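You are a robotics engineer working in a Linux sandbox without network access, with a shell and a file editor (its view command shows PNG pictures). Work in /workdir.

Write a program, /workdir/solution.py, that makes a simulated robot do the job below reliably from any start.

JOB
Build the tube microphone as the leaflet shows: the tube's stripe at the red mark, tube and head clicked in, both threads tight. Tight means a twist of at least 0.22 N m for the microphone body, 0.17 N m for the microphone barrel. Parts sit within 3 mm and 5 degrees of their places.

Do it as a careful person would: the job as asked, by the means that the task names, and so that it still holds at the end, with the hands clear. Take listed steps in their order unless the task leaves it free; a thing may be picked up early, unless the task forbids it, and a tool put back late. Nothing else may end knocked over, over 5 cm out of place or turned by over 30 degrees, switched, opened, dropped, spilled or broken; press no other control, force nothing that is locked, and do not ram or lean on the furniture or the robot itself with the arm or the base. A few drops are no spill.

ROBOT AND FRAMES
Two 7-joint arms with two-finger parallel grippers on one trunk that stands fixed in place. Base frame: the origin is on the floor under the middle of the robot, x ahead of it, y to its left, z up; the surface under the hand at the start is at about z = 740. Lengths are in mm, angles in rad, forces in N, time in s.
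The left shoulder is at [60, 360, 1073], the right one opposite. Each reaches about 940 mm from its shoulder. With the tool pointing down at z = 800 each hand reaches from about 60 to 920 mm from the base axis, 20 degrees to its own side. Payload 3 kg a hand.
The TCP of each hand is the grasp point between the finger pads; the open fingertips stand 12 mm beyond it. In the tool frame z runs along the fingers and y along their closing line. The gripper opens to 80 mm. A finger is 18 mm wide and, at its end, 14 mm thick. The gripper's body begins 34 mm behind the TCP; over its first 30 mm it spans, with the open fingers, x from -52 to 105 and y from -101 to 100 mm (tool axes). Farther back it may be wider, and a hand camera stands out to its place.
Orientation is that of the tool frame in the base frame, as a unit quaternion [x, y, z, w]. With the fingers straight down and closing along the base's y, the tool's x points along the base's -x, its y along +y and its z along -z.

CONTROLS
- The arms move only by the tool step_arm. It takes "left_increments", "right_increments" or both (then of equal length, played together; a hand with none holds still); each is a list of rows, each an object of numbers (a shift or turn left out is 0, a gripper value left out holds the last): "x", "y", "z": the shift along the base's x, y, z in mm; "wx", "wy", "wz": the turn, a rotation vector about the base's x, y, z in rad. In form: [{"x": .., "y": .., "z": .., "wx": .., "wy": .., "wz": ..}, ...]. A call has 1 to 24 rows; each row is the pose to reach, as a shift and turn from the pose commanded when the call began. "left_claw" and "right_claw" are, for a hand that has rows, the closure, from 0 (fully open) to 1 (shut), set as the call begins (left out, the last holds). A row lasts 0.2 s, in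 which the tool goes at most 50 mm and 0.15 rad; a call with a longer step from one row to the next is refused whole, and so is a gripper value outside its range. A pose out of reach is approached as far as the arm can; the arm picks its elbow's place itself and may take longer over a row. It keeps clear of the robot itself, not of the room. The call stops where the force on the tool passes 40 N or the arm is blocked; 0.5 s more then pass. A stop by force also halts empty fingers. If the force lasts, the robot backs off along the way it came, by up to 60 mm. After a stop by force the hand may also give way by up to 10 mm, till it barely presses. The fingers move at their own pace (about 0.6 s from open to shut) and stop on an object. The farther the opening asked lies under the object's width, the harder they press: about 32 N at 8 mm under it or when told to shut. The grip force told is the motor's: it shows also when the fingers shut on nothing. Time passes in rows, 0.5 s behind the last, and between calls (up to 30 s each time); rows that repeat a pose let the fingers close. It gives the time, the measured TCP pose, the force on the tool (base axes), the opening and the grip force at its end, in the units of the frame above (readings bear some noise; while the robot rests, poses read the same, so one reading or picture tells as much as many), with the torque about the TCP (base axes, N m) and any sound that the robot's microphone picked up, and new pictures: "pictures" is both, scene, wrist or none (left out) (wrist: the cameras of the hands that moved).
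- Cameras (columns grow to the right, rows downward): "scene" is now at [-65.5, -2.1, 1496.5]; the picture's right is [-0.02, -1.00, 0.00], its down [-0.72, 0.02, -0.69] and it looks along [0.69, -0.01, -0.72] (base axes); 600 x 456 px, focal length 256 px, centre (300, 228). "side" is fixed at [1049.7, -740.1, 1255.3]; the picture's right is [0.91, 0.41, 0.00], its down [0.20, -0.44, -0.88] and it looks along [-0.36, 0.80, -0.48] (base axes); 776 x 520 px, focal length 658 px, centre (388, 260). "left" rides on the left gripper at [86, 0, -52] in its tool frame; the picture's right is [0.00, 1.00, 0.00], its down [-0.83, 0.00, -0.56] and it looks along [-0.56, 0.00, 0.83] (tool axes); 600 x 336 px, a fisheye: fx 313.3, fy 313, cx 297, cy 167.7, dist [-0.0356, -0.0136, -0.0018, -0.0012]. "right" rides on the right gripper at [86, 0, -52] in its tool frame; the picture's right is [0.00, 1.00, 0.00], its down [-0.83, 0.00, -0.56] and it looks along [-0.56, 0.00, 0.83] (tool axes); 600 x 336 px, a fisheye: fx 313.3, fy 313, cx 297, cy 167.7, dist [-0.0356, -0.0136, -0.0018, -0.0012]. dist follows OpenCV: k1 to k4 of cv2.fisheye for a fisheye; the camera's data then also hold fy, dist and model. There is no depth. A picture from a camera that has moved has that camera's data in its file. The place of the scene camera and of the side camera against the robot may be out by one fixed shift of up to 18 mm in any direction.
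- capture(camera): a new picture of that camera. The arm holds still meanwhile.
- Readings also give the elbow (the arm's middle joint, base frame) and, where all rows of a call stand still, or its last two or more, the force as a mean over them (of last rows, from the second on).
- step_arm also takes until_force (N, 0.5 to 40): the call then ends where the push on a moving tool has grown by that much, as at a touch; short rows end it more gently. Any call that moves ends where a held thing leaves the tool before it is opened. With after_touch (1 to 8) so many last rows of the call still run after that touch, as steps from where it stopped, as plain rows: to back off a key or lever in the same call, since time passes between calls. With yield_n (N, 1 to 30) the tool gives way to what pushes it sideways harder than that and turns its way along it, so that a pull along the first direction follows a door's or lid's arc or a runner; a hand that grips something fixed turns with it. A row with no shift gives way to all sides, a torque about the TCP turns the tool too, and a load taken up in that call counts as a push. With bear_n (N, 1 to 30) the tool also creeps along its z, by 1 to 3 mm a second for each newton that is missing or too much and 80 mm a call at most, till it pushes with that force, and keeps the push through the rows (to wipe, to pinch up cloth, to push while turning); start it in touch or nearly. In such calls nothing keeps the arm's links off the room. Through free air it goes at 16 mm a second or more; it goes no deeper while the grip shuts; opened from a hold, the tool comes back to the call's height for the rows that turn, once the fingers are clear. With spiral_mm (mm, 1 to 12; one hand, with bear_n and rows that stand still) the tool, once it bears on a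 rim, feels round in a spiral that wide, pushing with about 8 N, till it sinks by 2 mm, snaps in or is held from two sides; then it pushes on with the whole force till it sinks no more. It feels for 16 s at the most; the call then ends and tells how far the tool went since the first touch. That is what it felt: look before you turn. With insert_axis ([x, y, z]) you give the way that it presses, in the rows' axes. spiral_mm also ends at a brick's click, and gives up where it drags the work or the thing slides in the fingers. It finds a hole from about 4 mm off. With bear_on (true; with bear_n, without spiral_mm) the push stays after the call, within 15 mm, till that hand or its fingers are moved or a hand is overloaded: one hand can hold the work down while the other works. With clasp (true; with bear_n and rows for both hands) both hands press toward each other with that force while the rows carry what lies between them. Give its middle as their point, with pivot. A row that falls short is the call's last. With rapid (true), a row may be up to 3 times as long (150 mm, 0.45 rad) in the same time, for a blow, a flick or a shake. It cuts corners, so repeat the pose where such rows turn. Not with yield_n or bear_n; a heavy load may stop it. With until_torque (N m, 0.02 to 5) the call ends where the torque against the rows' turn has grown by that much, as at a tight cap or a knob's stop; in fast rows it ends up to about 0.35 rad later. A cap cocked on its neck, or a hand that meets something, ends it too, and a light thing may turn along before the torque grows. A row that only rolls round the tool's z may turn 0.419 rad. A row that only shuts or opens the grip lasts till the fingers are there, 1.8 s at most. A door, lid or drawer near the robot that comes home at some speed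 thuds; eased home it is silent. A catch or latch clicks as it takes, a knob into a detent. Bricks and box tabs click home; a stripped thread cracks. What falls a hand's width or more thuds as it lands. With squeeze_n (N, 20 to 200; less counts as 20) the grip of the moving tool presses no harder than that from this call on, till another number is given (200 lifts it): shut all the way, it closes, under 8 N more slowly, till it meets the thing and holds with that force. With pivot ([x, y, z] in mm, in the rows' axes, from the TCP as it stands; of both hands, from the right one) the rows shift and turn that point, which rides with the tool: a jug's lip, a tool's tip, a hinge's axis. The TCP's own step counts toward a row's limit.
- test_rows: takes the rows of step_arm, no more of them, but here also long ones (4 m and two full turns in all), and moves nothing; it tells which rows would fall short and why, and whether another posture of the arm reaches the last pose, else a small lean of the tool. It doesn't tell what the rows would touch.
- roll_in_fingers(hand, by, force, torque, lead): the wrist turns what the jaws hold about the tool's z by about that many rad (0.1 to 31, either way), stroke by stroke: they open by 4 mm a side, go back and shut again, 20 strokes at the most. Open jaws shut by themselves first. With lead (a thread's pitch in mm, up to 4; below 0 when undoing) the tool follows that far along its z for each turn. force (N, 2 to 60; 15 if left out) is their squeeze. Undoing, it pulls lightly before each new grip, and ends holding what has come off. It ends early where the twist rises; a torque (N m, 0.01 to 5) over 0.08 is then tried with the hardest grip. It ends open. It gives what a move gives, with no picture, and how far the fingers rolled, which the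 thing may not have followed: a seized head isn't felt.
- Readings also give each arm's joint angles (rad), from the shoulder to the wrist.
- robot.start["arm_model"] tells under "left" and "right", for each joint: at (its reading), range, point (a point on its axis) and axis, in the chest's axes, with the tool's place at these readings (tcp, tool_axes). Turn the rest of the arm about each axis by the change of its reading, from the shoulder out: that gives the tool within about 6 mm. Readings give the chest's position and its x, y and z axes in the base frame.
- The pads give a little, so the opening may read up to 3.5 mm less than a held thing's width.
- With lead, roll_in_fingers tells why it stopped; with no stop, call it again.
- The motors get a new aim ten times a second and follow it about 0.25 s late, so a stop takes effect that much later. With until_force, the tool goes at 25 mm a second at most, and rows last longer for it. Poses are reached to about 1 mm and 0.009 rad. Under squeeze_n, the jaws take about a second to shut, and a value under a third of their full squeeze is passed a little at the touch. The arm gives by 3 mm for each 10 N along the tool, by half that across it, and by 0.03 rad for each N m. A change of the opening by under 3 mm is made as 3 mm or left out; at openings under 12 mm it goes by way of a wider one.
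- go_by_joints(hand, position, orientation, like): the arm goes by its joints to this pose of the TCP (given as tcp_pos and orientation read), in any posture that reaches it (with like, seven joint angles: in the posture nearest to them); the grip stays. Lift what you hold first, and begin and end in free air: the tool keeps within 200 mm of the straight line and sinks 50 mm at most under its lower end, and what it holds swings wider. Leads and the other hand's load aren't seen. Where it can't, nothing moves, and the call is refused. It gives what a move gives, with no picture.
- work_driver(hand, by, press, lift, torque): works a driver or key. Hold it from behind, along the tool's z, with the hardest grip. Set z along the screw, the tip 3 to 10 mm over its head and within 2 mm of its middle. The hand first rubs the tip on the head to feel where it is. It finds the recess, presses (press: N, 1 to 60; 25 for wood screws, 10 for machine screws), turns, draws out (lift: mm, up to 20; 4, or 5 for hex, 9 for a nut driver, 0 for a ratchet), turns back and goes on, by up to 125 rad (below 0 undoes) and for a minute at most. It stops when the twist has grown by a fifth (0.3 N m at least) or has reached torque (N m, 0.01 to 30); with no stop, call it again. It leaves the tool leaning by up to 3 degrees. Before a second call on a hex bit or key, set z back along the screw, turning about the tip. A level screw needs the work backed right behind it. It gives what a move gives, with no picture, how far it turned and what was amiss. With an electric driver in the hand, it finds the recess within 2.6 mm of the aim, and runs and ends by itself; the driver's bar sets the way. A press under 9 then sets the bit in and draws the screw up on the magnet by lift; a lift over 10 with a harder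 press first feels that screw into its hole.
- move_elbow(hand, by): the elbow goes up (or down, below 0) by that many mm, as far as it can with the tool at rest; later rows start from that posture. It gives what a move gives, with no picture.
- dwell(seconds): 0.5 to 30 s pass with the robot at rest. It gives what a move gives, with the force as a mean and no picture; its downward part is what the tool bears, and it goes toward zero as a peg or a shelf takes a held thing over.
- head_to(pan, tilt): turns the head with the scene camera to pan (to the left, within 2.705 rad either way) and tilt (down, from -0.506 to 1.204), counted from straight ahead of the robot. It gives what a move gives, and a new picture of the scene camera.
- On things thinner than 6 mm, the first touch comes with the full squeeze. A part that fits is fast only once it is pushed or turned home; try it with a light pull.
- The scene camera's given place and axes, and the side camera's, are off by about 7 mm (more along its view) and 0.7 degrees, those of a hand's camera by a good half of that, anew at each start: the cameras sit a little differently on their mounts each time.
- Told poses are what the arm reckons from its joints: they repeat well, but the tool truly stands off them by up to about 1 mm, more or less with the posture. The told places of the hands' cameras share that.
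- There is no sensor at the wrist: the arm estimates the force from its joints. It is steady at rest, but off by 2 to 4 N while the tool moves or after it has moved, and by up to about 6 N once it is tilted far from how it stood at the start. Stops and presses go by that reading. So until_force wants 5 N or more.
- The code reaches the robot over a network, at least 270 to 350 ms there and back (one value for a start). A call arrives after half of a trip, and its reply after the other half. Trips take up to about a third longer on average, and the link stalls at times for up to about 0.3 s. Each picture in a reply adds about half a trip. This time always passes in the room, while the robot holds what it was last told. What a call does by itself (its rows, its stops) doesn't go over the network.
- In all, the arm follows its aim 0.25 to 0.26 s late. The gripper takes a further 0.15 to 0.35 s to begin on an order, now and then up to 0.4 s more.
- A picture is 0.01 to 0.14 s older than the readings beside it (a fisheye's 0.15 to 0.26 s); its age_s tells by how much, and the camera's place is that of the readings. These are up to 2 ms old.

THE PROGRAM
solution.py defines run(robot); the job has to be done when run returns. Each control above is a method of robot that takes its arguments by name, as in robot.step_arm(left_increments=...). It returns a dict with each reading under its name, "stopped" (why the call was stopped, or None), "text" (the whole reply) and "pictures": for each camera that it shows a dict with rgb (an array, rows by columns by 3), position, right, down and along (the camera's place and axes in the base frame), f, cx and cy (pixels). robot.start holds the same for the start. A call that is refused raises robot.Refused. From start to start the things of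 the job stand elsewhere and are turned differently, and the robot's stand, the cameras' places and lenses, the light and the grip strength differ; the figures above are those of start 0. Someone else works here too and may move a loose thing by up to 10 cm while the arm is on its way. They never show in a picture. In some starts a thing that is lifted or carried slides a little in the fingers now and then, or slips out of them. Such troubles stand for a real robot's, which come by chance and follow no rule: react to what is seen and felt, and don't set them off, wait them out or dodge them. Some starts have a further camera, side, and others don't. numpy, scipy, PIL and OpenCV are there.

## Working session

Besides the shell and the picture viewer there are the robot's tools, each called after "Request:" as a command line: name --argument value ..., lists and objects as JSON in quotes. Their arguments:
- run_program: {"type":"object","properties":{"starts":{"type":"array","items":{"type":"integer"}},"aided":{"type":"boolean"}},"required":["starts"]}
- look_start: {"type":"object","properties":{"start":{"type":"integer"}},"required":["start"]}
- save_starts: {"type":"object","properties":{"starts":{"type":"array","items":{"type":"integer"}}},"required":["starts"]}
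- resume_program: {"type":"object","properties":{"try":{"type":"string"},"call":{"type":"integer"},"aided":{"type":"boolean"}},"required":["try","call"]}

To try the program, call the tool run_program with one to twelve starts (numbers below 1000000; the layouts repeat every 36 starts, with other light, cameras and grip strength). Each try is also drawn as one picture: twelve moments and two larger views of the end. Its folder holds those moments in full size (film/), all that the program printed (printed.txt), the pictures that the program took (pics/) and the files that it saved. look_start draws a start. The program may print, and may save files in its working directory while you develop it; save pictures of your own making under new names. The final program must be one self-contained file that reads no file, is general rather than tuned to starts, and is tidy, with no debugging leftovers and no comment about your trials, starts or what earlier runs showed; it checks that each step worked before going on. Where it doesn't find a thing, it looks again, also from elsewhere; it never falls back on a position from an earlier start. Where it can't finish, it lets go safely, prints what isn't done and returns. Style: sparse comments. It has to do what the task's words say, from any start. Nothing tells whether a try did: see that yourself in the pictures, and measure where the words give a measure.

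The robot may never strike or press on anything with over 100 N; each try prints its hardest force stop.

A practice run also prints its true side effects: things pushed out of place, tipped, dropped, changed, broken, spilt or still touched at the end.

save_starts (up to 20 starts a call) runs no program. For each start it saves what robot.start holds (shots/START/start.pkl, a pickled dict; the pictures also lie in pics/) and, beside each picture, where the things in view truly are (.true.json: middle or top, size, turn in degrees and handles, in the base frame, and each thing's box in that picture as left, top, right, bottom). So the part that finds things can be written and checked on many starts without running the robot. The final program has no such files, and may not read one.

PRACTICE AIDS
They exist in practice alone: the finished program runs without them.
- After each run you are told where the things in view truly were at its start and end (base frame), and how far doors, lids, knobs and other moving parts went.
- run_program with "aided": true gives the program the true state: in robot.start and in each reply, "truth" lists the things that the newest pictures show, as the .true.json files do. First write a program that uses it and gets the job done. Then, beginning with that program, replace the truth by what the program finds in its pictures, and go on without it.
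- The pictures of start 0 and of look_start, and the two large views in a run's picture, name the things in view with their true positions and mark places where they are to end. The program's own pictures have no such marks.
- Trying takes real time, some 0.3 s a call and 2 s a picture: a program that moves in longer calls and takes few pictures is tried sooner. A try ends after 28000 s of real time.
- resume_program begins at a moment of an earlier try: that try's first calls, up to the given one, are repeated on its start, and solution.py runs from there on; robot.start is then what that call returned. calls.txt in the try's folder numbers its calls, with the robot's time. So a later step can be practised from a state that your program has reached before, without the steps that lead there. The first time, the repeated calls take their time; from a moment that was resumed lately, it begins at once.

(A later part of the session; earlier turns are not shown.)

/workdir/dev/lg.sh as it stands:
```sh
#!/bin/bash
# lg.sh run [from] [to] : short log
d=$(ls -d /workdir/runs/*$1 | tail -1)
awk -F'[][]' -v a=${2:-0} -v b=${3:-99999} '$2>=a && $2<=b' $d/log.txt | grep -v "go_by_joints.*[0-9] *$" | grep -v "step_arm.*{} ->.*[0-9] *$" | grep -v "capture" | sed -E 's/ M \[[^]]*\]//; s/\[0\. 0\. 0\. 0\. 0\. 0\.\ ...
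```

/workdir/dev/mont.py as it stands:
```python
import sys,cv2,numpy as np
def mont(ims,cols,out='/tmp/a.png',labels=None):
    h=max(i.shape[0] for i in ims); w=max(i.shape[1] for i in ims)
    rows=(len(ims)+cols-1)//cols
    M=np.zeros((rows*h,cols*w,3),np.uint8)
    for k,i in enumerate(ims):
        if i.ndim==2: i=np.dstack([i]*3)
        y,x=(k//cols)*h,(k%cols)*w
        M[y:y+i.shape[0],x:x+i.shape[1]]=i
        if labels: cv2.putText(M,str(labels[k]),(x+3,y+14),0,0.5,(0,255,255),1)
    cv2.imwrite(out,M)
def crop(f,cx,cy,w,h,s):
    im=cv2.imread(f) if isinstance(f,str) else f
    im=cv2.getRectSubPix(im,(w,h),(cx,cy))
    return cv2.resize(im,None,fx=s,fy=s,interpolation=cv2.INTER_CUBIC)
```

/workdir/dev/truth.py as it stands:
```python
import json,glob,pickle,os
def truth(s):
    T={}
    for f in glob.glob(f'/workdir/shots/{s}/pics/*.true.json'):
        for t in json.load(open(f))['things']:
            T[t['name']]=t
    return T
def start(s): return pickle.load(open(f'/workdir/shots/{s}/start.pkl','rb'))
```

```bash
cd /workdir/dev; cat ../runs/020_start109/printed.txt | head -40; W=260 ./lg.sh start109 | head -150
```

```text
[80] Trouble with the washer: the washer doesn't go on.
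[91] Trouble with the washer: the washer doesn't go on.
[102] Trouble with the washer: the washer doesn't go on.
[113] Trouble with the washer: the washer doesn't go on.
[124] Trouble with the washer: the washer doesn't go on.
[135] Trouble with the washer: the washer doesn't go on.
[135] Stopped: the washer couldn't be put in place.
[144] Not fitted: washer, body, tube, ring, barrel, head, shield.
[144] calls 144 real 620
[24] best leaflet q 0.37 [369.06 -60.84 740. ] hd 92 tilt 0
[24] best rack q 0.48 [589.13 220.89 740. ] hd -90 tilt 0
[24] best foot q 0.61 [752.75 8.81 740. ] hd -158 tilt 0
[24] best ring q 0.54 [491.47 207.27 740. ] hd 0 tilt 0
[24] best barrel q 0.60 [ 637.75 -184.32 765.49] hd -20 tilt 90
[24] best body q 0.51 [596.94 -79.09 740. ] hd -4 tilt 0
[24] best tube q 0.46 [695.07 158.3 757.9 ] hd -105 tilt 96
[24] best head q 0.53 [760.15 176.97 764.54] hd 84 tilt 90
[24] best washer q 0.73 [ 667.18 -392.79 740. ] hd 0 tilt 0
[29] best tube q 0.46 [694.69 158.42 757.78] hd -104 tilt 96
[29] spot tube True [694.69 158.42 757.78] hd -104 tilt 96
[29] CHECKPOINT foot
[29] choose ring left w39 cost 0.00
[29] choose barrel right w52 cost 0.00
[29] choose body left w52 cost 0.00
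[29] choose tube left w33 cost 0.00
[29] choose head left w23 cost 0.00
[29] choose washer right w43 cost 0.00
[29] choose shield left w10 cost 0.00
[29] choose washer right w43 cost 0.00
[29] choose body left w52 cost 0.00
[29] choose tube left w33 cost 0.00
[29] choose ring left w39 cost 0.00
[29] choose barrel right w52 cost 0.00
[29] choose head left w23 cost 0.00
[29] foot_move [752.75 8.81 740. ] hd -158 tilt 0 -> [680. 0. 740.] hd 150 tilt 0 left 0.38
[30] t87 step_arm left {'left_claw': 0.68} -> [691.4 143.7 866.1] F [ 1.3 0.6 -0.3] w 26.2 0.0 
[32] spot foot True [751.87 8. 740. ] hd -158 tilt 0
[35] best foot q 0.19 [752.48 8.88 740. ] hd 22 tilt 0
[35] best foot q 0.14 [768.51 15.4 740. ] hd -158 tilt 0
[35] spot foot True [752.2 8.16 740. ] hd -158 tilt 0
[39] t106 step_arm left [ 2.34 -5.73 -24.22 0. 0. 0. ] {'until_force': 12} -> [780. 18.3 775.3] F [ 0.7 1. -0.3] w 26.2 0.0 
[40] t108 step_arm left {'left_claw': 1.0} -> [780.4 18.6 775.7] F [2.5 1.5 0. ] w 9.5 34.9 
[50] t122 step_arm left [ 0. 0. -10. 0. 0. 0.] {'until_force': 15} -> [706. -16.9 776.5] F [ 1.2 0.8 -18.5] w 9.9 35.6 
[51] t125 step_arm left {'left_claw': 0.68} -> [705.5 -16. 773.9] F [-0.4 0.2 0.1] w 25.8 0.1 
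[53] best foot q 0.36 [678.44 -2.5 740. ] hd -29 tilt 0
[53] spot foot True [678.44 -2.5 740. ] hd -29 tilt 0
[53] choose ring left w39 cost 0.00
[53] choose barrel right w52 cost 0.00
[53] choose body left w52 cost 0.00
[53] choose tube left w33 cost 0.00
[53] choose head left w23 cost 0.00
[53] choose washer right w43 cost 0.00
[53] choose shield left w10 cost 0.00
[53] choose washer right w43 cost 0.00
[53] choose body left w52 cost 0.00
[53] choose tube left w33 cost 0.00
[53] choose ring left w39 cost 0.00
[53] choose barrel right w52 cost 0.00
[53] choose head left w23 cost 0.00
[53] foot_move None
[53] DONE foot
[53] CHECKPOINT washer
[53] choose washer right w43 cost 0.00
[56] t139 step_arm right {'right_claw': 0.26} -> [ 399.8 -520. 1130. ] F [ 0.4 -1.2 1.5] w 58.9 0.1 
[59] best washer q 0.50 [ 668.68 -393.18 740. ] hd 0 tilt 0
[59] spot washer True [ 668.68 -393.18 740. ] hd 0 tilt 0
[62] best washer q 0.43 [ 668.24 -393.3 740. ] hd 0 tilt 0
[62] spot washer True [ 668.24 -393.3 740. ] hd 0 tilt 0
[66] t153 step_arm right [ -0. 0. -25. 0. 0. 0.] {'until_force': 12} -> [ 668.5 -393.7 753.1] F [-0.9 -1.7 0.1] w 58.9 0.0 
[67] t155 step_arm right {'right_claw': 0.61} -> [ 668.5 -393.8 753. ] F [-1.3 -0.9 0.6] w 40.3 32.8 
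[71] fit washer <genexpr> 0.68 at [652.32 11.33 814.57] moved [-0.53 0.12 -0.16] [ 0. -0. 0.]
[71] fit washer <genexpr> 0.65 at [652.09 11.22 814.5 ] moved [-0.78 0.09 -0.09] [ 0. -0.32 0. ]
[71] fit group sight_work 0.57 at [679.91 -2.73 740.29] moved [ 1.47 -0.24 0.29] [ 0. -0. 0.14]
[73] fit washer <genexpr> 0.68 at [653.35 12.34 796.09] moved [-0.11 0.02 0.08] [ 0. -0. -0.]
[73] fit washer <genexpr> 0.67 at [653.13 12.23 796.04] moved [-0.35 -0. 0.13] [ 0. -0.38 -0. ]
[73] fit group sight_work 0.58 at [680.03 -2.66 740.67] moved [0.11 0.07 0.38] [ 0. -0. 0.09]
[75] fit washer <genexpr> 0.67 at [653.9 12.63 789.72] moved [ 0.04 0.07 -0.01] [ 0. -0. -0.]
[75] fit washer <genexpr> 0.65 at [653.78 12.57 789.67] moved [-0.1 0.06 0.04] [ 0. -0.13 -0. ]
[75] fit group sight_work 0.59 at [679.58 -2.78 740.96] moved [-0.45 -0.12 0.29] [ 0. -0. -0.06]
[77] t170 step_arm right [ 0. 0. -32. 0. 0. 0.] {'until_force': 7} -> [654.2 11.9 791.3] F [-0.8 -0.2 1. ] w 40.3 32.7 stopped in row 7 (right hand): felt; 
[77] height right washer 18.7
[78] t188 step_arm right {'bear_n': 10, 'spiral_mm': 3, 'insert_axis': [0, 0, -1]} -> [650.4 15.6 791.3] F [ 2.1 -6.7 9.4] w 40.3 32.6 the right tool went since the first touch: [-3.7, 3.4, -0.2]
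[78] height right washer 18.7
[80] PRINT Trouble with the washer: the washer doesn't go on.
[82] fit washer <genexpr> 0.66 at [653.16 12.03 815.11] moved [-0.41 0.07 0.25] [-0. -0. -0.]
[82] fit washer <genexpr> 0.68 at [653.15 12.1 815.83] moved [-0.39 0. -0.47] [ 0. -1.5 0. ]
[82] fit group sight_work 0.59 at [679.82 -2.78 740.62] moved [ 0.24 0. -0.34] [ 0. -0. 0.09]
[84] fit washer <genexpr> 0.66 at [653.43 12.08 796.62] moved [-0. 0.05 0. ] [ 0. -0. -0.]
[84] fit washer <genexpr> 0.70 at [653.2 12.01 796.91] moved [-0.23 -0.02 -0.28] [ 0. -1. -0.]
[84] fit group sight_work 0.60 at [679.63 -2.35 740.95] moved [-0.19 0.43 0.33] [ 0. -0. -0.06]
[86] fit washer <genexpr> 0.67 at [653.78 12.15 790.57] moved [ 0.32 0.06 -0.24] [-0. -0. -0.]
[86] fit washer <genexpr> 0.67 at [653.24 11.91 790.49] moved [-0.27 -0.01 -0.16] [ 0. -0.92 -0. ]
[86] fit group sight_work 0.62 at [679.69 -2.5 741.04] moved [ 0.07 -0.15 0.1 ] [ 0. -0. 0.03]
[88] t201 step_arm right [ 0. 0. -32. 0. 0. 0.] {'until_force': 7} -> [654.2 12.7 790.9] F [-0.1 -0.3 0.2] w 40.3 33.0 stopped in row 6 (right hand): felt; 
[88] height right washer 18.2
[89] t218 step_arm right {'bear_n': 10, 'spiral_mm': 3, 'insert_axis': [0, 0, -1]} -> [649.8 14.4 791.2] F [ 1.6 -3.2 9.7] w 40.3 33.0 the right tool went since the first touch: [-4.4, 1.5, 0.2]
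[89] height right washer 18.5
[91] PRINT Trouble with the washer: the washer doesn't go on.
[93] fit washer <genexpr> 0.71 at [652.98 11.83 815.59] moved [-0.22 0.04 0.19] [-0. -0. -0.]
[93] fit washer <genexpr> 0.75 at [652.72 11.72 815.56] moved [-0.5 -0. 0.22] [-0. -0.53 -0. ]
[93] fit group sight_work 0.57 at [679.81 -2.78 740.71] moved [ 0.11 -0.28 -0.33] [ 0. -0. 0.03]
[95] fit washer <genexpr> 0.71 at [653.91 12.17 796.5 ] moved [ 0.05 0.06 -0.01] [-0. -0. -0.]
[95] fit washer <genexpr> 0.68 at [654.44 12.58 797.93] moved [ 0.71 -0.03 -1.44] [ 0. -1.88 -0. ]
[95] fit group sight_work 0.62 at [679.67 -2.66 740.87] moved [-0.14 0.11 0.16] [ 0. -0. -0.07]
[97] fit washer <genexpr> 0.65 at [653.59 12.15 789.28] moved [-0.06 0.01 0.02] [-0. -0. -0.]
[97] fit washer <genexpr> 0.65 at [653.46 12.18 789.73] moved [-0.16 -0.08 -0.43] [-0. -1.07 -0. ]
[97] fit group sight_work 0.59 at [679.61 -2.55 740.73] moved [-0.06 0.11 -0.14] [ 0. -0. 0.03]
[99] t232 step_arm right [ 0. 0. -32. 0. 0. 0.] {'until_force': 7} -> [654.7 12.8 791.1] F [ 0.1 -1. 0.1] w 40.3 32.9 stopped in row 7 (right hand): felt; 
[99] height right washer 17.8
[100] t241 step_arm right {'bear_n': 10, 'spiral_mm': 3, 'insert_axis': [0, 0, -1]} -> [648.9 18.8 791.3] F [-3.1 -2.6 9. ] w 40.3 33.1 the right tool went since the first touch: [-5.5, 6.0, 0.2]
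[100] height right washer 18.1
[102] PRINT Trouble with the washer: the washer doesn't go on.
[104] fit washer <genexpr> 0.62 at [653.27 12.6 815.4 ] moved [ 0.06 -0.01 -0.09] [-0. -0. 0.]
[104] fit washer <genexpr> 0.68 at [653.27 12.66 815.76] moved [ 0.1 -0.06 -0.45] [-0. -0.71 -0. ]
[104] fit group sight_work 0.60 at [679.83 -2.83 740.67] moved [ 0.22 -0.28 -0.06] [ 0. -0. 0.04]
[106] fit washer <genexpr> 0.73 at [653.91 11.73 796.67] moved [ 0.13 0.02 -0.13] [-0. -0. -0.]
[106] fit washer <genexpr> 0.77 at [653.85 11.76 797.04] moved [ 0.09 -0.03 -0.5 ] [ 0. -0.94 -0. ]
[106] fit group sight_work 0.63 at [680.02 -3.08 741.07] moved [ 0.19 -0.24 0.41] [-0. -0. -0.11]
[108] fit washer <genexpr> 0.66 at [653.7 11.14 790.12] moved [-0.06 0.03 0.07] [-0. -0. -0.]
[108] fit washer <genexpr> 0.67 at [653.59 11.13 790.38] moved [-0.16 -0.02 -0.19] [ 0. -0.77 -0. ]
[108] fit group sight_work 0.60 at [679.85 -3.02 740.83] moved [-0.16 0.05 -0.25] [ 0. -0. 0.08]
[110] t254 step_arm right [ 0. 0. -32. 0. 0. 0.] {'until_force': 7} -> [655.1 12.7 790.8] F [ 0.6 -0.7 2.7] w 40.3 32.8 stopped in row 7 (right hand): felt; 
[110] height right washer 17.9
[111] t271 step_arm right {'bear_n': 10, 'spiral_mm': 3, 'insert_axis': [0, 0, -1]} -> [653. 17.1 790.7] F [-5.9 -0.9 9.6] w 40.3 32.5 the right tool went since the first touch: [-1.9, 4.4, 0.1]
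[111] height right washer 17.8
[113] PRINT Trouble with the washer: the washer doesn't go on.
[115] fit washer <genexpr> 0.66 at [653.38 12.2 815.31] moved [-0.18 -0.06 0.08] [-0. -0. 0.]
[115] fit washer <genexpr> 0.70 at [653.51 12.27 815.72] moved [-0.03 -0.05 -0.33] [-0. -0.63 -0. ]
[115] fit group sight_work 0.62 at [679.8 -2.56 740.67] moved [-0.05 0.47 -0.15] [ 0. -0. -0.]
[117] fit washer <genexpr> 0.72 at [653.67 12.2 796.96] moved [ 0.3 0.02 -0.25] [-0. -0. -0.]
[117] fit washer <genexpr> 0.76 at [653.39 12.09 797.03] moved [ 0. -0.03 -0.32] [-0. -0.67 -0. ]
[117] fit group sight_work 0.60 at [679.8 -2.73 741. ] moved [-0. -0.17 0.33] [ 0. -0. -0.02]
[119] fit washer <genexpr> 0.68 at [653.78 11.17 789.48] moved [-0.08 0.06 0.08] [-0. -0. -0.]
[119] fit washer <genexpr> 0.63 at [653.6 11.12 789.63] moved [-0.25 0.01 -0.07] [-0. -0.65 -0. ]
[119] fit group sight_work 0.59 at [679.82 -2.6 740.86] moved [ 0.02 0.13 -0.14] [ 0. -0. 0.02]
[121] t284 step_arm right [ 0. 0. -32. 0. 0. 0.] {'until_force': 7} -> [654.7 13.3 791.1] F [0. 0.1 1.9] w 40.3 33.0 stopped in row 6 (right hand): felt; 
[121] height right washer 18.3
[122] t293 step_arm right {'bear_n': 10, 'spiral_mm': 3, 'insert_axis': [0, 0, -1]} -> [652.3 21.1 791.2] F [-5.5 -1.2 7.4] w 40.3 32.7 the right tool went since the first touch: [-2.7, 7.7, 0.1]
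[122] height right washer 18.4
[124] PRINT Trouble with the washer: the washer doesn't go on.
[126] fit washer <genexpr> 0.75 at [653.92 12.22 815.3 ] moved [-0.05 -0.04 -0. ] [ 0. -0. 0.]
[126] fit washer <genexpr> 0.71 at [653.85 12.2 815.46] moved [-0.13 -0.05 -0.17] [-0. -0.5 -0. ]
[126] fit group sight_work 0.59 at [680. -2.92 740.88] moved [ 0.18 -0.32 0.02] [ 0. -0. 0.]
[128] fit washer <genexpr> 0.73 at [653.28 11.85 797.02] moved [ 0.13 0. -0.16] [-0. -0. -0.]
[128] fit washer <genexpr> 0.75 at [653.1 11.79 797.1 ] moved [-0.05 -0.04 -0.25] [-0. -0.61 -0. ]
[128] fit group sight_work 0.64 at [679.66 -2.51 740.77] moved [-0.35 0.41 -0.11] [ 0. -0. 0.02]
[130] fit washer <genexpr> 0.73 at [653.26 12.54 789.3 ] moved [ 0.02 -0.02 -0.01] [-0. -0. 0.]
[130] fit washer <genexpr> 0.67 at [653.1 12.48 789.44] moved [-0.15 -0.05 -0.15] [-0. -0.69 -0. ]
[130] fit group sight_work 0.60 at [679.75 -2.76 740.84] moved [ 0.09 -0.25 0.07] [ 0. -0. -0.01]
[132] t306 step_arm right [ 0. 0. -32. 0. 0. 0.] {'until_force': 7} -> [654.8 12.1 791. ] F [0.1 0. 0.6] w 40.3 32.8 stopped in row 6 (right hand): the force on the tool passed its limit at 40 N (the readings are from after the stop); 
[132] height right washer 17.9
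[133] t324 step_arm right {'bear_n': 10, 'spiral_mm': 3, 'insert_axis': [0, 0, -1]} -> [654.1 16.6 790.9] F [-3.8 -3.7 7.5] w 40.3 32.6 the right tool went since the first touch: [-0.9, 4.1, 0.0] 
[133] height right washer 17.8
[135] PRINT Trouble with the washer: the washer doesn't go on.
[135] PRINT Stopped: the washer couldn't be put in place.
[136] fit washer <genexpr> 0.74 at [653.46 11.32 805.55] moved [ 0.11 0.02 -0.06] [-0. -0. -0.]
[136] fit washer <genexpr> 0.67 at [653.61 11.49 806.25] moved [ 0.32 -0.05 -0.75] [ 0. -1.14 -0. ]
[140] t334 step_arm right [ 0. 0. -15. 0. 0. 0.] {'until_force': 6} -> [ 591.2 -329.2 752.8] F [0.3 0.5 1.7] w 40.3 32.9 stopped in row 5 (right hand): felt; 
[141] t336 step_arm right {'right_claw': 0.3} -> [ 591.2 -329.3 752.8] F [0.3 0.3 1.5] w 56.2 0.0 
```

```bash
cd /workdir/dev; cat dv.py | head -80; python3 sv.py r109 c2 s1.3 32 35 53 71
```

```text
import sys,glob,pickle,json,os
sys.path.insert(0,'/workdir/dev')
from mont import *
from truth import truth,start
for _f in sorted(glob.glob('/workdir/dev/[a-y]_*.py')): exec(compile(open(_f).read(),_f,'exec'))
np.set_printoptions(precision=2,suppress=True,linewidth=170)
def draw(v,things,s=3,box=None,gamma=0.6,others=()):
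    im=(255*(v.picture['rgb'][...,::-1]/255)**gamma).astype('uint8')
    uvs=[v.project(put(T,visible_outline(v,sh,T,others)[0])) for T,sh in things]
    if box is None: x0,y0,x1,y1=0,0,*v.size
    elif isinstance(box,int):
        c=v.project(things[0][0][:3,3]) if not len(uvs[0]) else (uvs[0].min(0)+uvs[0].max(0))/2
        x0=int(np.clip(c[0]-box/2,0,v.size[0]-box)); y0=int(np.clip(c[1]-box/2,0,v.size[1]-box)); x1,y1=x0+box,y0+box
    else: x0,y0,x1,y1=box
    im=cv2.resize(im[y0:y1,x0:x1],None,fx=s,fy=s,interpolation=cv2.INTER_CUBIC)
    for uv in uvs:
        for u in uv: cv2.circle(im,tuple(int(k) for k in ((u-(x0,y0)+.5)*s-.5)*16),12,(0,255,255),-1,cv2.LINE_AA,4)
    return im
from scipy.optimize import minimize
d2r=np.radians
def survey_views(start_no):
    f=sorted(glob.glob(f'/workdir/runs/*start{start_no}/survey.pkl'))[-1]
    V={'left':[],'right':[],'scene':[]}
    for h,p,o in pickle.load(open(f,'rb')):
        v=View(p); v.hand=h
        if h!='scene': v.tool=v.told@inv(CAMERA); v.blockers=[(v.tool,hand_solid(o))]; v.opening=o
        V[h].append(v)
    return V
def tpose(t,dyaw=0): return shift(t['centre'][0],t['centre'][1],740)@spin(Z,d2r(t['yaw']+dyaw))
def edge_score(shape,T,views,w=0.6):
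    s=[]
    for v in views:
        p,n=visible_outline(v,shape,T)
        if len(p):
            uv=v.project(put(T,p)); s.append(np.sqrt(np.minimum(contrast(sample(v.logs,uv+w*n)-sample(v.logs,uv-w*n)),0.3)))
    return np.concatenate(s).mean() if s else 0
def tune(make,params,items,span=2.0,rounds=2,keys=None):
    """items: [[T,views,freedom]]"""
    params=dict(params)
    for r in range(rounds):
        for k in keys or params:
            xs=params[k]+np.linspace(-span,span,13)
            sc=np.array([np.mean([edge_score(make(**{**params,k:x}),T,vs) for T,vs,_ in items]) for x in xs])
            i=int(np.clip(sc.argmax(),1,11)); den=sc[i-1]+sc[i+1]-2*sc[i]
            params[k]=round(float(xs[i]+np.clip((sc[i-1]-sc[i+1])/(2*den-1e-12),-1,1)*(xs[1]-xs[0])),2)
        for it in items: it[0]=fit(make(**params),it[0],it[1],it[2],reaches=(4,3,2,2))[0]
        span*=0.5
    return params
def triang(obs):
    """obs: [(view,(u,v))]"""
    from scipy.optimize import least_squares
    r=least_squares(lambda p:np.concatenate([v.project(p)-uv for v,uv in obs]),obs[0][0].eye+200*obs[0][0].T[:3,2]); return r.x,abs(r.fun).max()
NAMES={'foot':'microphone foot','washer':'shock washer','ring':'tube damper ring','body':'microphone body','tube':'microphone tube','barrel':'microphone barrel','head':'capsule head','shield':'pop shield','leaflet':'leaflet'}
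FLAT=[20,20,1e-3,1e-5,1e-5,1]
def close_views(s):
    f=sorted(glob.glob(f'/workdir/runs/*start{s}/close.pkl'))[-1]; out=[]
    for n,h,p,o,t in pickle.load(open(f,'rb')):
        v=View(p); v.hand=h; v.tool=v.told@inv(CAMERA); v.blockers=[(v.tool,hand_solid(o))]; v.opening=o; v.part={b:a for a,b in NAMES.items()}[n]; v.t=t; out.append(v)
    return out
def lie(x,y,z,heading,tilt): return shift(x,y,z)@spin(Z,heading)@spin(Y,tilt)
def true_poses(s,V):
    t=full_truth(s); P={}
    for n in('foot','washer','ring','leaflet'):
        if NAMES[n] in t: P[n]=tpose(t[NAMES[n]])
    P['body']=tpose(t[NAMES['body']],-90); P['shield']=tpose(t[NAMES['shield']])@shift(z=2); P['rack']=P['shield']@shift(-62,0,-2)@spin(Z,np.pi)
    for n,mid,dy in(('tube',22,-61),('barrel',52,180),('head',-11,180)):
        k=t[NAMES[n]]; hs=[d2r(k['yaw']+dy)] if k['tilt'] in(90,96) else np.arange(0,6.28,.1)
        c=[lie(*k['centre'],h,d2r(k['tilt']))@shift(z=-mid) for h in hs]
        P[n]=max(c,key=lambda T:edge_score(SHAPES[n],T,V,1.)) if len(c)>1 else c[0]
    return P
def full_truth(s):
    t=dict(truth(s%36))
    if glob.glob(f'/workdir/runs/*start{s}/close.pkl'):
        for k,x in pickle.load(open(sorted(glob.glob(f'/workdir/runs/*start{s}/close.pkl'))[-1],'rb'))[0][4].items(): t.setdefault(k,x)
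    return t
```

View /tmp/a.png

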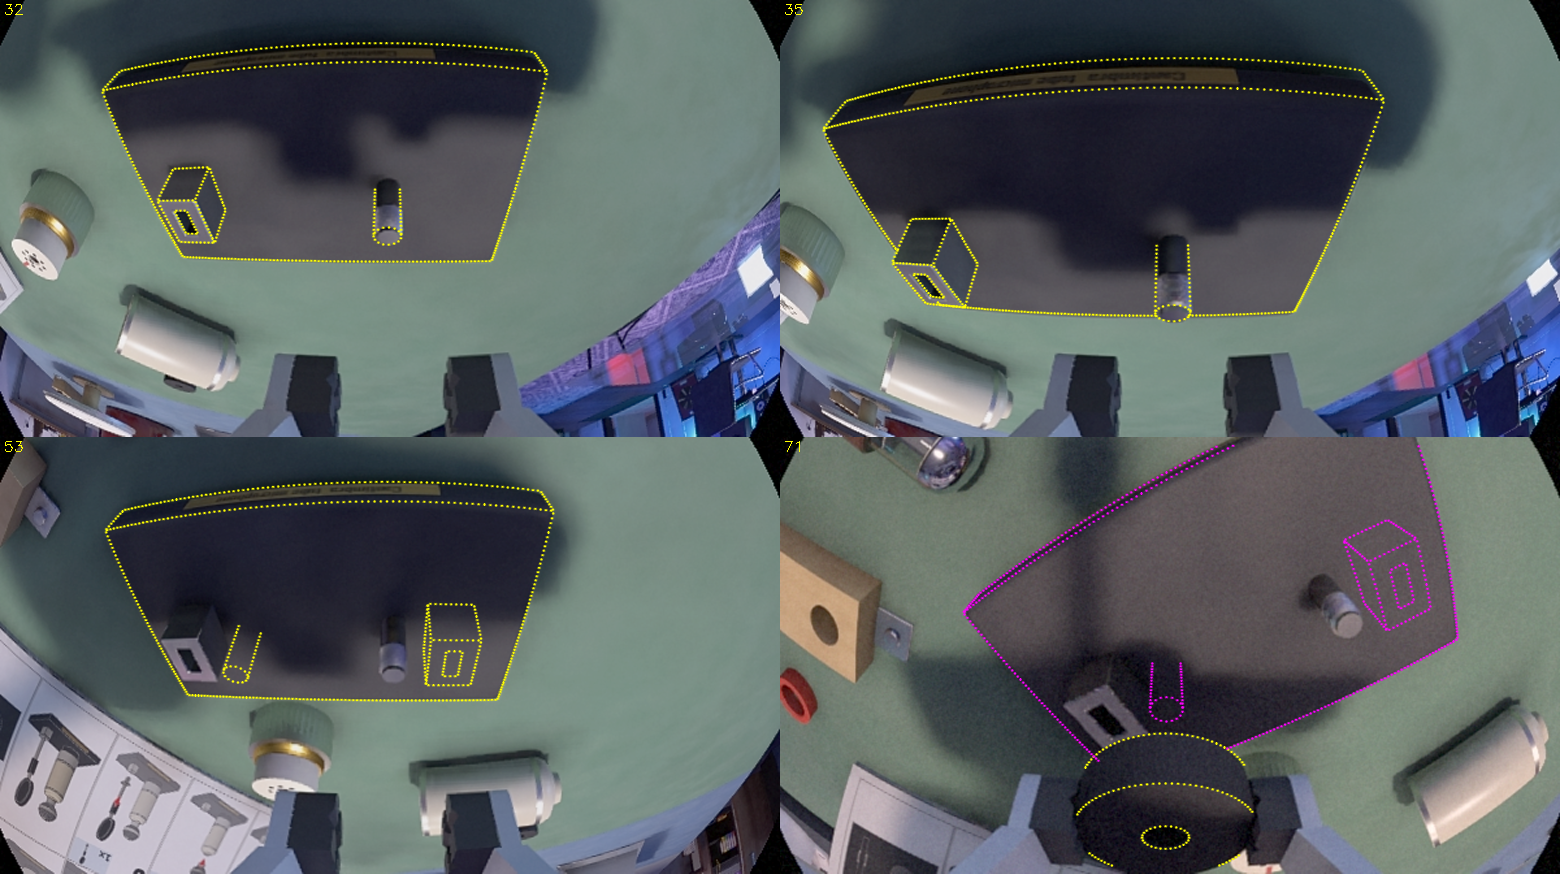

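```bash
cd /workdir/dev; for s in 110 111 112 113; do echo == $s; cat ../runs/020_start$s/printed.txt | head -40; done; W=230 ./lg.sh start110 | grep -v "choose\|<genexpr>\|sight_work" | head -190
```

```text
== 110
[58] Trouble with the washer: the washer doesn't sit in its place.
[91] Trouble with the washer: no hand can take the washer.
[335] Trouble with the head: stopped (left hand): the held thing left the tool; the commanded pose is now the measured one.
[336] Trouble with the head: the head has slipped out of the fingers.
[439] The microphone is built.
[439] calls 439 real 1343
== 111
[43] Trouble with the foot: the foot has slipped out of the fingers.
[391] Trouble with the head: the head doesn't sit in its place.
[434] The microphone is built.
[434] calls 434 real 1375
== 112
[54] Trouble with the foot: the foot isn't where it was set down.
[129] Trouble with the foot: the foot isn't where it was set down.
[222] Trouble with the body: stopped (right hand): the held thing left the tool; the commanded pose is now the measured one.
[223] Trouble with the body: the body has slipped out of the fingers.
[254] Trouble with the body: no hand can take the body.
[270] Trouble with the body: the fingers didn't get hold of the body.
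[300] Trouble with the body: no hand can take the body.
[330] Trouble with the body: no hand can take the body.
[330] Stopped: the body couldn't be put in place.
[332] Not fitted: body, tube, ring, barrel, head, shield.
[332] calls 332 real 948
== 113
[192] Trouble with the ring: the ring doesn't go on.
[279] Trouble with the head: no hand can take the head.
[412] The microphone is built.
[412] calls 412 real 1245
[23] best leaflet q 0.38 [370.6 -40.68 740. ] hd 92 tilt 0
[23] best rack q 0.40 [590.64 270.58 740. ] hd -90 tilt 0
[23] best foot q 0.57 [ 572.36 -108.49 740. ] hd 92 tilt 0
[23] best ring q 0.53 [818.88 38.06 740. ] hd 0 tilt 0
[23] best barrel q 0.61 [ 678.32 -241.42 766.81] hd -89 tilt 90
[23] best body q 0.47 [ 561.5 -361.13 740. ] hd 4 tilt 0
[23] best tube q 0.50 [676.93 114.09 758.46] hd 90 tilt 96
[23] best head q 0.51 [703.51 241.9 765.8 ] hd 3 tilt 91
[23] best washer q 0.65 [ 688.69 -112.17 740. ] hd 0 tilt 0
[29] spot tube True [677.32 113.34 758.47] hd 90 tilt 96
[29] CHECKPOINT foot
[29] foot_move None
[29] DONE foot
[29] CHECKPOINT washer
[33] t89 step_arm right {'right_claw': 0.26} -> [ 400.3 -519.9 1129.6] F [-1.7 1.6 1.1] w 59.0 0.0 
[36] spot washer True [ 689.31 -112.55 740. ] hd 0 tilt 0
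[39] best washer q 0.43 [ 688.81 -112.66 740. ] hd 0 tilt 0
[39] spot washer True [ 688.82 -112.65 740. ] hd 0 tilt 0
[43] t103 step_arm right [ -0. -0. -25. 0. 0. 0.] {'until_force': 12} -> [ 689.3 -112.8 753.3] F [-1.6 0.2 -1.6] w 59.0 0.0 
[44] t105 step_arm right {'right_claw': 0.61} -> [ 688.6 -112.7 753.1] F [-1.2 -0.2 -1.6] w 40.5 37.1 
[54] t120 step_arm right [ 0. 0. -32. 0. 0. 0.] {'until_force': 7} -> [ 572.3 -137.3 772.3] F [-2.8 -1.7 3.7] w 40.5 36.6 
[54] height right washer -0.4
[54] height right washer -0.4
[55] t122 step_arm right [ 0. 0. -8. 0. 0. 0.] {'until_force': 10} -> [ 572.3 -137.2 771.8] F [-2. -0.8 1. ] w 40.5 36.5 stopped in row 5 (right hand): felt; 
[56] t123 step_arm right {'right_claw': 0.29} -> [ 572.2 -137.2 771.8] F [-1.9 -0.2 0. ] w 56.5 0.0 
[58] fit washer stands_at 0.33 at [ 572.93 -136.57 757.99] moved [ 0.11 -0.08 -1.43] [ 0.03 0.06 -0. ]
[58] stands_at washer inf TRUE washer [573.0, -137.0, 766.0] yaw 138.0 tilt 0 z [759.0, 773.0]
[58] PRINT Trouble with the washer: the washer doesn't sit in its place.
[61] fit washer stands_at 0.32 at [ 572.69 -136.36 757.66] moved [ 0.04 -0.01 -1.83] [0.05 0.03 0. ]
[61] stands_at washer inf TRUE washer [573.0, -137.0, 766.0] yaw 138.0 tilt 0 z [759.0, 773.0]
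[85] best ring q 0.58 [820.02 37.62 740. ] hd 0 tilt 0
[85] best barrel q 0.62 [ 678.96 -242.78 766.41] hd -89 tilt 90
[85] best body q 0.52 [ 561.59 -360.83 740. ] hd 1 tilt 0
[85] best tube q 0.51 [677.59 113.99 758.17] hd 88 tilt 96
[85] best head q 0.58 [704.41 242.04 765.1 ] hd 1 tilt 90
[85] best washer q 0.25 [942.45 568.2 740. ] hd 0 tilt 0
[91] spot tube True [677.83 113.85 758.26] hd 87 tilt 96
[91] PRINT Trouble with the washer: no hand can take the washer.
[94] fit washer stands_at 0.60 at [ 573.99 -136.47 758.98] moved [ 0.19 -0.05 -0.33] [0.12 0.2 0. ]
[94] stands_at washer -0.3 TRUE washer [573.0, -137.0, 766.0] yaw 138.0 tilt 0 z [759.0, 773.0]
[95] t219 step_arm left {'left_claw': 0.26} -> [ 572.6 -136.4 842.2] F [-0.4 -1.9 -0.8] w 59.0 0.0 
[97] fit washer sight 0.62 at [ 573.67 -136.65 758.98] moved [-0.32 -0.18 0. ] [ 0.01 0.01 -0. ]
[100] fit washer sight 0.63 at [ 573.26 -136.46 758.98] moved [-0.41 0.19 0. ] [ 0.01 0. -0. ]
[104] t229 step_arm left [ -0.09 0.06 -25. 0. 0. 0. ] {'until_force': 12} -> [ 573. -136.5 771.7] F [-0.5 -0.5 -1.9] w 59.0 0.1 
[105] t231 step_arm left {'left_claw': 0.61} -> [ 572.9 -136.7 772. ] F [-0.3 -1.7 0.4] w 41.5 39.6 
[106] t233 step_arm left [ 0. 0. -8. 0. 0. 0.] {'until_force': 10} -> [ 572.9 -136.7 772. ] F [-1.3 -2.5 -0.1] w 41.5 39.1 stopped in row 4 (left hand): felt; 
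[107] t235 step_arm left {'left_claw': 0.28} -> [ 572.9 -136.7 772. ] F [-0.4 -2.4 -0.6] w 57.5 0.1 
[109] fit washer stands_at 0.53 at [ 573.38 -136.96 757.65] moved [ 0.17 0.05 -1.75] [ 0.05 0.23 -0. ]
[109] stands_at washer -1.7 TRUE washer [574.0, -137.0, 766.0] yaw 137.0 tilt 0 z [759.0, 773.0]
[109] DONE washer
[109] CHECKPOINT body
[112] t244 step_arm right {'right_claw': 0.15} -> [ 399.9 -520.5 1129.9] F [-1.9 0. -1.2] w 68.5 0.0 
[115] best body q 0.21 [ 586.47 -320.86 765.94] hd 118 tilt 90
[115] best body q 0.67 [ 577.6 -296.43 740. ] hd 22 tilt 0
[115] spot body True [ 577.6 -296.43 740. ] hd 22 tilt 0
[117] spot body True [ 581.31 -285.19 740. ] hd 22 tilt 0
[120] best body q 0.41 [ 580.4 -285.05 740. ] hd 23 tilt 0
[120] spot body True [ 580.4 -285.05 740. ] hd 23 tilt 0
[124] t268 step_arm right [ 0. -0. -25. 0. 0. 0.] {'until_force': 12} -> [ 581. -285. 759.9] F [-0.9 1. 0.1] w 68.5 0.0 
[125] t270 step_arm right {'right_claw': 0.5} -> [ 581. -285. 760.] F [-0.8 1.1 0. ] w 51.8 39.3 
[135] t284 step_arm right [ 0. 0. -18. 0. 0. 0.] {'until_force': 7} -> [ 574.2 -134. 805.1] F [-3.3 -0.3 0.5] w 51.8 39.1 stopped in row 3 (right hand): felt; 
[135] height right body 13.6
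[136] t289 step_arm right {'bear_n': 10, 'spiral_mm': 3, 'insert_axis': [0, 0, -1]} -> [ 573.1 -137.2 799.1] F [-2.2 0.1 0.6] w 51.8 39.3 the right tool went since the first touch: [-1.1, -3.7, -5.9] stopped in row 3 (right hand):
[136] height right body 7.6
[137] t342 roll_in_fingers right {'by': 15.71, 'force': 15, 'torque': 0.35, 'lead': 1.5} -> [ 572.8 -137.2 795.5] F [-1.9 0.8 -0.2] w 65.5 0.1 fingers rolled: 15.708 strokes: 6
[138] t392 roll_in_fingers right {'by': 15.71, 'force': 15, 'torque': 0.35, 'lead': 1.5} -> [ 573. -138. 793.3] F [-2.7 -0.3 -1.7] w 65.5 0.0 fingers rolled: 8.884 strokes: 5 stopped: the twist at the wrist rose to the torque aske
[145] t402 step_arm right {'right_claw': 1.0} -> [ 573.6 -138.2 793.8] F [-1.7 -0.1 0. ] w 51.8 39.1 
[152] t411 step_arm right {'right_claw': 0.15} -> [ 573.4 -138.8 793.6] F [-1.6 -0.6 -0.7] w 67.8 0.0 
[152] tighten right True [-0.22, -0.17, -0.11, -0.09, -0.05, 0.13, 0.32, 0.2, 0.26, 0.42, 0.55]
[154] fit body stands_at 0.59 at [ 573.01 -137.78 772.84] moved [-0.33 -0.26 -0.6 ] [0.21 0.11 0. ]
[154] stands_at body -0.6 TRUE body [573.0, -138.0, 797.0] yaw 27.0 tilt 0 z [773.0, 821.0]
[154] fit body find_mark 0.60 at [ 572.84 -137.81 773.02] moved [-0.16 -0.03 0.18] [0. 0. 0.]
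[154] fit body find_mark 0.72 at [ 572.85 -137.83 773.07] moved [ 0. -0.02 0.05] [ 0. 0. -0.05]
[154] DONE body
[154] CHECKPOINT tube
[157] t422 step_arm left {'left_claw': 0.39} -> [ 400. 520.4 1129.6] F [-2.1 -2.6 -0.6] w 49.5 0.0 
[161] spot tube True [677.69 113.45 758.24] hd 88 tilt 96
[164] best tube q 0.38 [677.46 113.97 758.77] hd 89 tilt 96
[164] spot tube True [677.46 113.97 758.77] hd 89 tilt 96
[168] t442 step_arm left [ -0.12 -2.7 -24.85 0. 0. 0. ] {'until_force': 12} -> [677.6 120.7 757.7] F [ 0.4 -0.3 -1.4] w 49.5 0.0 
[169] t444 step_arm left {'left_claw': 0.74} -> [677.5 120.7 757.7] F [ 0.6 0. -1.4] w 31.5 39.2 
[175] t458 step_arm right {'right_claw': 0.46} -> [ 400.3 -519.8 1130. ] F [-3.3 -1. -1. ] w 42.8 0.0 
[179] fit tube watch 0.74 at [690.48 27.31 832.95] moved [0.52 0.04 0.84] [-0. -0.33 0. ]
[181] fit tube watch 0.71 at [690.33 28.08 832.63] moved [ 1.3 -0.11 0.53] [0. 0.17 0. ]
[184] t470 step_arm right [ -0.04 17.79 -17.56 0. 0. 0. ] {'until_force': 12} -> [690.8 1.2 859.3] F [-1.4 0.7 0.1] w 42.8 0.1 
[185] t472 step_arm right {'right_claw': 0.81} -> [690.5 1.1 859.5] F [-2.4 0.7 0.6] w 25.5 39.0 
[186] t474 step_arm left {'left_claw': 0.0} -> [690.6 21. 838.8] F [ 1.3 -3.6 -2.1] w 79.5 0.0 
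[187] hand_over left 
[189] fit tube watch 0.69 at [692.48 26.04 833.75] moved [ 0.89 0.53 -2.01] [-0. 0.38 -0. ]
[191] fit tube watch 0.81 at [693.82 25.99 833.94] moved [ 1.13 0.28 -1.76] [0. 0.55 0. ]
[193] fit tube watch 0.75 at [693.87 26.09 834.12] moved [ 1.24 -0.12 -1.47] [-0. 0.65 -0. ]
[195] fit tube watch 0.77 at [692.48 26.36 833.85] moved [ 0.71 0.07 -1.44] [-0. 0.54 0. ]
[197] fit tube watch 0.74 at [692.07 25.98 833.07] moved [ 0.39 -0.21 -1.36] [-0. 0.44 -0. ]
[199] fit tube watch 0.79 at [691.64 25.05 832.91] moved [ 0.92 -0.7 -1.77] [-0. 0.3 0. ]
[201] fit tube watch 0.77 at [691.1 25.16 832.2 ] moved [ 0.55 -0.77 -2.1 ] [-0. 0.13 -0. ]
[203] fit tube watch 0.72 at [691.57 25.5 832.45] moved [ 0.28 -0.05 -2.17] [-0. 0.4 0. ]
[205] fit tube watch 0.67 at [691.6 27.41 832.24] moved [ 1.07 0.47 -1.79] [ 0. 0.37 -0. ]
[205] stripe 77.9 1.06 [(79, 1.01), (77, 1.24), (128, 0.94), (164, 1.08), (205, 1.09), (245, 1.13), (343, 0.28), (325, 1.17), (6, 0.97)]
[219] t522 step_arm right [ 0. 0. -21. 0. 0. 0.] {'until_force': 7} -> [ 571.1 -139.5 869.6] F [-3. 0.4 -0.4] w 25.5 39.0 stopped in row 4 (right hand): felt; 
[219] height right tube 11.8
[220] t540 step_arm right {'bear_n': 10, 'spiral_mm': 3, 'insert_axis': [0, 0, -1]} -> [ 572.6 -136.7 859. ] F [ 3.2 -9.8 5.8] w 25.5 39.2 the right tool went since the first touch: [1.3, 2.2, -0.4]
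[220] height right tube 1.2
[220] height right tube 1.2
[221] t544 step_arm right [ 0. 0. -12.01 0. 0. 0. ] {'until_force': 26} -> [ 573.3 -137.2 857.7] F [-1.9 -3.1 0.5] w 25.5 38.8 heard: snap stopped in row 16 (right hand): felt; 
[222] t546 step_arm right {'right_claw': 0.48} -> [ 573.3 -137.2 857.7] F [-2. -2.1 0.1] w 41.5 0.0 
[224] fit tube stands_at 0.52 at [ 572.51 -138.46 823.8 ] moved [0.03 0.28 2.26] [-0.06 0.13 -0. ]
[224] stands_at tube 2.3 TRUE tube [572.0, -138.0, 843.0] yaw 27.0 tilt 0 z [807.0, 879.0]
[224] DONE tube
[224] CHECKPOINT ring
[226] t553 step_arm left {'left_claw': 0.31} -> [ 399.9 520. 1130.1] F [ 0.6 -1.5 -0.8] w 55.5 0.1 
[229] spot ring True [818.9 37.27 740. ] hd 0 tilt 0
[232] spot ring True [819.54 37.02 740. ] hd 0 tilt 0
[236] t567 step_arm left [ 6.4 -3.69 -23.88 0. 0. 0. ] {'until_force': 12} -> [818.9 36.1 755. ] F [ 0.6 -3.4 0. ] w 55.5 0.0 
[237] t568 step_arm left {'left_claw': 0.56} -> [819. 36.3 755.3] F [ 0.2 -2.4 -0.2] w 34.5 3.8 stopped in row 2 (left hand): the held thing left the tool; 
[247] t583 step_arm left [ 0. 0. -49. 0. 0. 0.] {'until_force': 7} -> [ 571.9 -137.5 878.2] F [ 1.4 -4.6 1.1] w 38.0 11.0 stopped in row 10 (left hand): felt; 
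[247] height left ring 23.4
[248] t591 step_arm left {'bear_n': 10, 'spiral_mm': 3, 'insert_axis': [0, 0, -1]} -> [ 573.2 -138.2 846.3] F [-0.5 -5. -1.6] w 37.5 9.8 the left tool went since the first touch: [1.3, -0.9, -31.4] stopped in row 3 (left hand): it
[248] height left ring -8.5
[249] t592 step_arm left [ 0. 0. -8. 0. 0. 0.] {'until_force': 10} -> [ 573.2 -138.4 846.3] F [-0.6 -1.8 1. ] w 37.5 10.0 stopped in row 5 (left hand): felt; 
[250] t594 step_arm left {'left_claw': 0.37} -> [ 573.2 -138.4 846.3] F [-0.4 -2. 0.6] w 50.5 0.1 
[252] fit ring stands_at 0.77 at [ 572.98 -137.32 837.99] moved [ 0.21 0.2 -1.47] [-0.23 -0.07 -0. ]
[252] stands_at ring -1.5 TRUE ring [573.0, -138.0, 844.0] yaw -77.0 tilt 0 z [838.0, 850.0]
[252] DONE ring
[252] CHECKPOINT barrel
[255] t604 step_arm right {'right_claw': 0.15} -> [ 400.2 -520.1 1129.7] F [-3.8 0.7 -1. ] w 68.5 0.1 
[258] spot barrel True [ 678.5 -243.59 765.55] hd -90 tilt 90
[261] best barrel q 0.43 [ 679.11 -329.37 766.52] hd 90 tilt 90
[261] spot barrel True [ 678.54 -244.04 766.19] hd -90 tilt 90
[265] t626 step_arm right [ 0. -0.11 -25. 0. 0. 0. ] {'until_force': 12} -> [ 679.2 -270.2 766.6] F [-2. 0.5 0.9] w 68.5 0.1 
[266] t628 step_arm right {'right_claw': 0.5} -> [ 679.2 -270.2 766.5] F [-1.7 0.8 0.5] w 50.8 39.2 
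[272] t642 step_arm left {'left_claw': 0.15} -> [ 400.4 520. 1130. ] F [ 2.9 -2.3 -0.8] w 67.5 0.0 
[278] fit barrel watch 0.67 at [750.14 -53.84 806.76] moved [-1.41 -0.65 1.7 ] [ 0. -0.71 -0. ]
[280] fit barrel watch 0.62 at [750.26 -53.78 807.32] moved [-1.85 -0.78 1.36] [ 0. -0.32 0. ]
[283] t658 step_arm left [ -0.02 -19.12 -16.1 0. 0. 0. ] {'until_force': 12} -> [750.5 2.5 856.4] F [-1.2 -3.2 -2.2] w 67.5 0.1 
[284] t660 step_arm left {'left_claw': 0.5} -> [750.5 2.6 856.3] F [-1.8 -2.8 -2.1] w 51.0 39.1 
[285] t661 step_arm right {'right_claw': 0.0} -> [750.1 -34.9 824.5] F [-3. 0.3 0.7] w 79.8 0.0 
[286] hand_over right 
[288] fit barrel watch 0.69 at [748.92 -56.46 805.56] moved [ 1.03 -0.98 1.31] [ 0. 0.44 -0. ]
[300] t690 step_arm left [ 0. 0. -87. 0. 0. 0.] {'until_force': 7} -> [ 572.2 -138. 879.3] F [ 0. -1.6 -1.9] w 51.0 38.6 stopped in row 24 (left hand): felt; 
[300] height left barrel 4.6
[300] height left barrel 4.6
[301] t752 roll_in_fingers left {'by': 15.71, 'force': 15, 'torque': 0.27, 'lead': 1.5} -> [ 572.3 -138.6 878.8] F [ 0.7 -1.7 -1.1] w 65.2 0.0 fingers rolled: 15.708 strokes: 7
[302] t779 roll_in_fingers left {'by': 15.71, 'force': 15, 'torque': 0.27, 'lead': 1.5} -> [ 572.3 -138.6 878.8] F [ 1.7 -2.9 -0.3] w 65.0 0.1 fingers rolled: 2.862 strokes: 4 stopped: the twist at the wrist rose to the torque ask
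[309] t788 step_arm left {'left_claw': 1.0} -> [ 572.1 -138.9 878.9] F [ 0.5 -1.1 -1.6] w 52.0 39.2 
[317] t798 step_arm left {'left_claw': 0.16} -> [ 572. -138.8 878.9] F [ 1.5 -2. -0.2] w 67.0 0.0 
[317] tighten left True [-0.05, -0.05, 0.1, 0.05, -0.05, 0.23, 0.22, 0.23, 0.24, 0.36, 0.56, 0.57]
[319] fit barrel stands_at 0.73 at [ 572.84 -136.94 799.99] moved [0.14 0.28 0.99] [-0.23 -0.08 -0. ]
[319] stands_at barrel 1.0 TRUE barrel [572.0, -138.0, 851.0] yaw -104.0 tilt 0 z [799.0, 903.0]
[319] DONE barrel
[319] CHECKPOINT head
[320] t803 step_arm left {'left_claw': 0.51} -> [ 572.7 -138. 938.3] F [ 1. -3.1 -0.5] w 39.0 0.1 
[323] spot head True [704.29 242.14 765.04] hd 1 tilt 90
[326] spot head True [704.33 242.16 765.37] hd 1 tilt 90
[330] t816 step_arm left [ -3.65 -0.09 -24.73 0. 0. 0. ] {'until_force': 12} -> [671.3 240.7 764.3] F [ 0.3 -2.6 -0.2] w 39.0 0.1 
[331] t818 step_arm left {'left_claw': 0.86} -> [671.4 240.6 764.6] F [ 0.3 -2.9 0. ] w 22.0 39.0 
[335] t825 go_by_joints left {} -> [685. 106.1 819.7] F [-0.4 -2.6 -0.2] w 11.0 0.1 stopped (left hand): the held thing left the tool; 
[335] PRINT Trouble with the head: stopped (left hand): the held thing left the tool; the commanded pose is now the measured one.
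[336] PRINT Trouble with the head: the head has slipped out of the fingers.
[341] fit head stands_at 0.09 at [ 572.19 -138.21 936.95] moved [-0.03 -0.02 -3.31] [ 0. -0.01 0. ]
[341] stands_at head inf TRUE head [719.0, 47.0, 770.0] yaw -24.0 tilt 127 z [724.0, 816.0]
[362] best head q 0.53 [713.85 54.16 763.55] hd 130 tilt 128
[363] t888 step_arm right {'right_claw': 0.51} -> [ 685. -335.6 1070.3] F [-3.4 0.8 -1.1] w 39.2 0.1 
[366] spot head True [712.89 54.21 763.19] hd 131 tilt 128
[369] spot head True [712.25 54.66 762.9 ] hd 130 tilt 127
[373] t902 step_arm right [ 9.49 -11.66 -19.97 0. 0. 0. ] {'until_force': 12} -> [728.9 34.2 782. ] F [-4.6 0.1 -0.1] w 39.2 0.1 
[374] t904 step_arm right {'right_claw': 0.86} -> [728.8 34.5 782.2] F [-4.5 -0.4 0. ] w 21.5 39.2 
[380] t915 step_arm left {'left_claw': 0.18} -> [ 400.6 520.2 1129.6] F [ 0.1 -0.1 0. ] w 65.5 0.0 
[385] fit head watch 0.73 at [750.26 0.77 858.83] moved [ 0.14 -0.57 1.17] [-0. 0.28 0. ]
[387] fit head watch 0.67 at [750.19 0.14 858.27] moved [ 0.98 -0.5 1.12] [ 0. 0.55 -0. ]
[390] t929 step_arm left [ 0.03 -17.8 -17.56 0. 0. 0. ] {'until_force': 12} -> [749.6 -0.2 858.8] F [ 1.2 -1.5 -0.5] w 65.5 0.0 
[391] t931 step_arm left {'left_claw': 0.53} -> [749.8 -0.1 859. ] F [ 1.2 -1.6 -0.4] w 47.8 36.8 
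[392] t933 step_arm right {'right_claw': 0.0} -> [749.6 -23.2 836.7] F [-2.5 1.7 0.9] w 79.5 0.2 
[393] hand_over right 
[395] fit head watch 0.78 at [750.06 0.22 859.17] moved [-0.2 -0.29 -0.44] [-0. 0.18 0. ]
[408] t959 step_arm left [ 0. 0. -17. 0. 0. 0.] {'until_force': 7} -> [ 571.4 -137.5 948.1] F [ 0.8 0.1 -3. ] w 47.8 36.4 stopped in row 5 (left hand): felt; 
[408] height left head 7.3
[408] height left head 7.3
[408] height left head 7.3
[409] t965 step_arm left [ 0. 0. -18.06 0. 0. 0. ] {'until_force': 26} -> [ 571.4 -138. 940.1] F [-1.9 2.7 15.8] w 47.8 35.4 heard: snap
[410] t967 step_arm left {'left_claw': 0.2} -> [ 571.4 -137.9 940.1] F [-1. -1. 0.7] w 63.8 0.1 
[412] fit head stands_at 0.88 at [ 572.38 -137.46 939.17] moved [ 0.05 -0.01 -0.75] [ 0.06 -0.22 -0. ]
[412] stands_at head -0.8 TRUE head [572.0, -138.0, 928.0] yaw 133.0 tilt 1 z [892.0, 963.0]
[412] DONE head
[412] CHECKPOINT shield
[413] t971 step_arm left {'left_claw': 0.68} -> [ 570.5 -137.4 990.5] F [ 0. -3.2 0. ] w 25.8 0.1 
[415] fit shield sight 0.47 at [590.38 332.45 742. ] moved [-0.28 -0.13 -0. ] [-0.05 0.01 -0.44]
[418] fit shield sight 0.61 at [589.93 331.83 741.99] moved [-0.45 -0.62 -0. ] [-0.11 0.01 0.01]
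[422] t984 step_arm left [ -0.01 -0.07 -25. 0. 0. 0. ] {'until_force': 12} -> [590. 331.4 953.8] F [-0.1 -2.3 1.6] w 25.8 0.1 
[423] t985 step_arm left {'left_claw': 1.0} -> [590. 331.4 953.8] F [-0.1 -2.3 1.6] w 10.0 38.8 
[433] t1000 step_arm left [ 0. 0. -25. 0. 0. 0.] {'until_force': 7} -> [568.2 -56.2 973.2] F [-0.2 -3.1 1.3] w 10.0 38.9 
```

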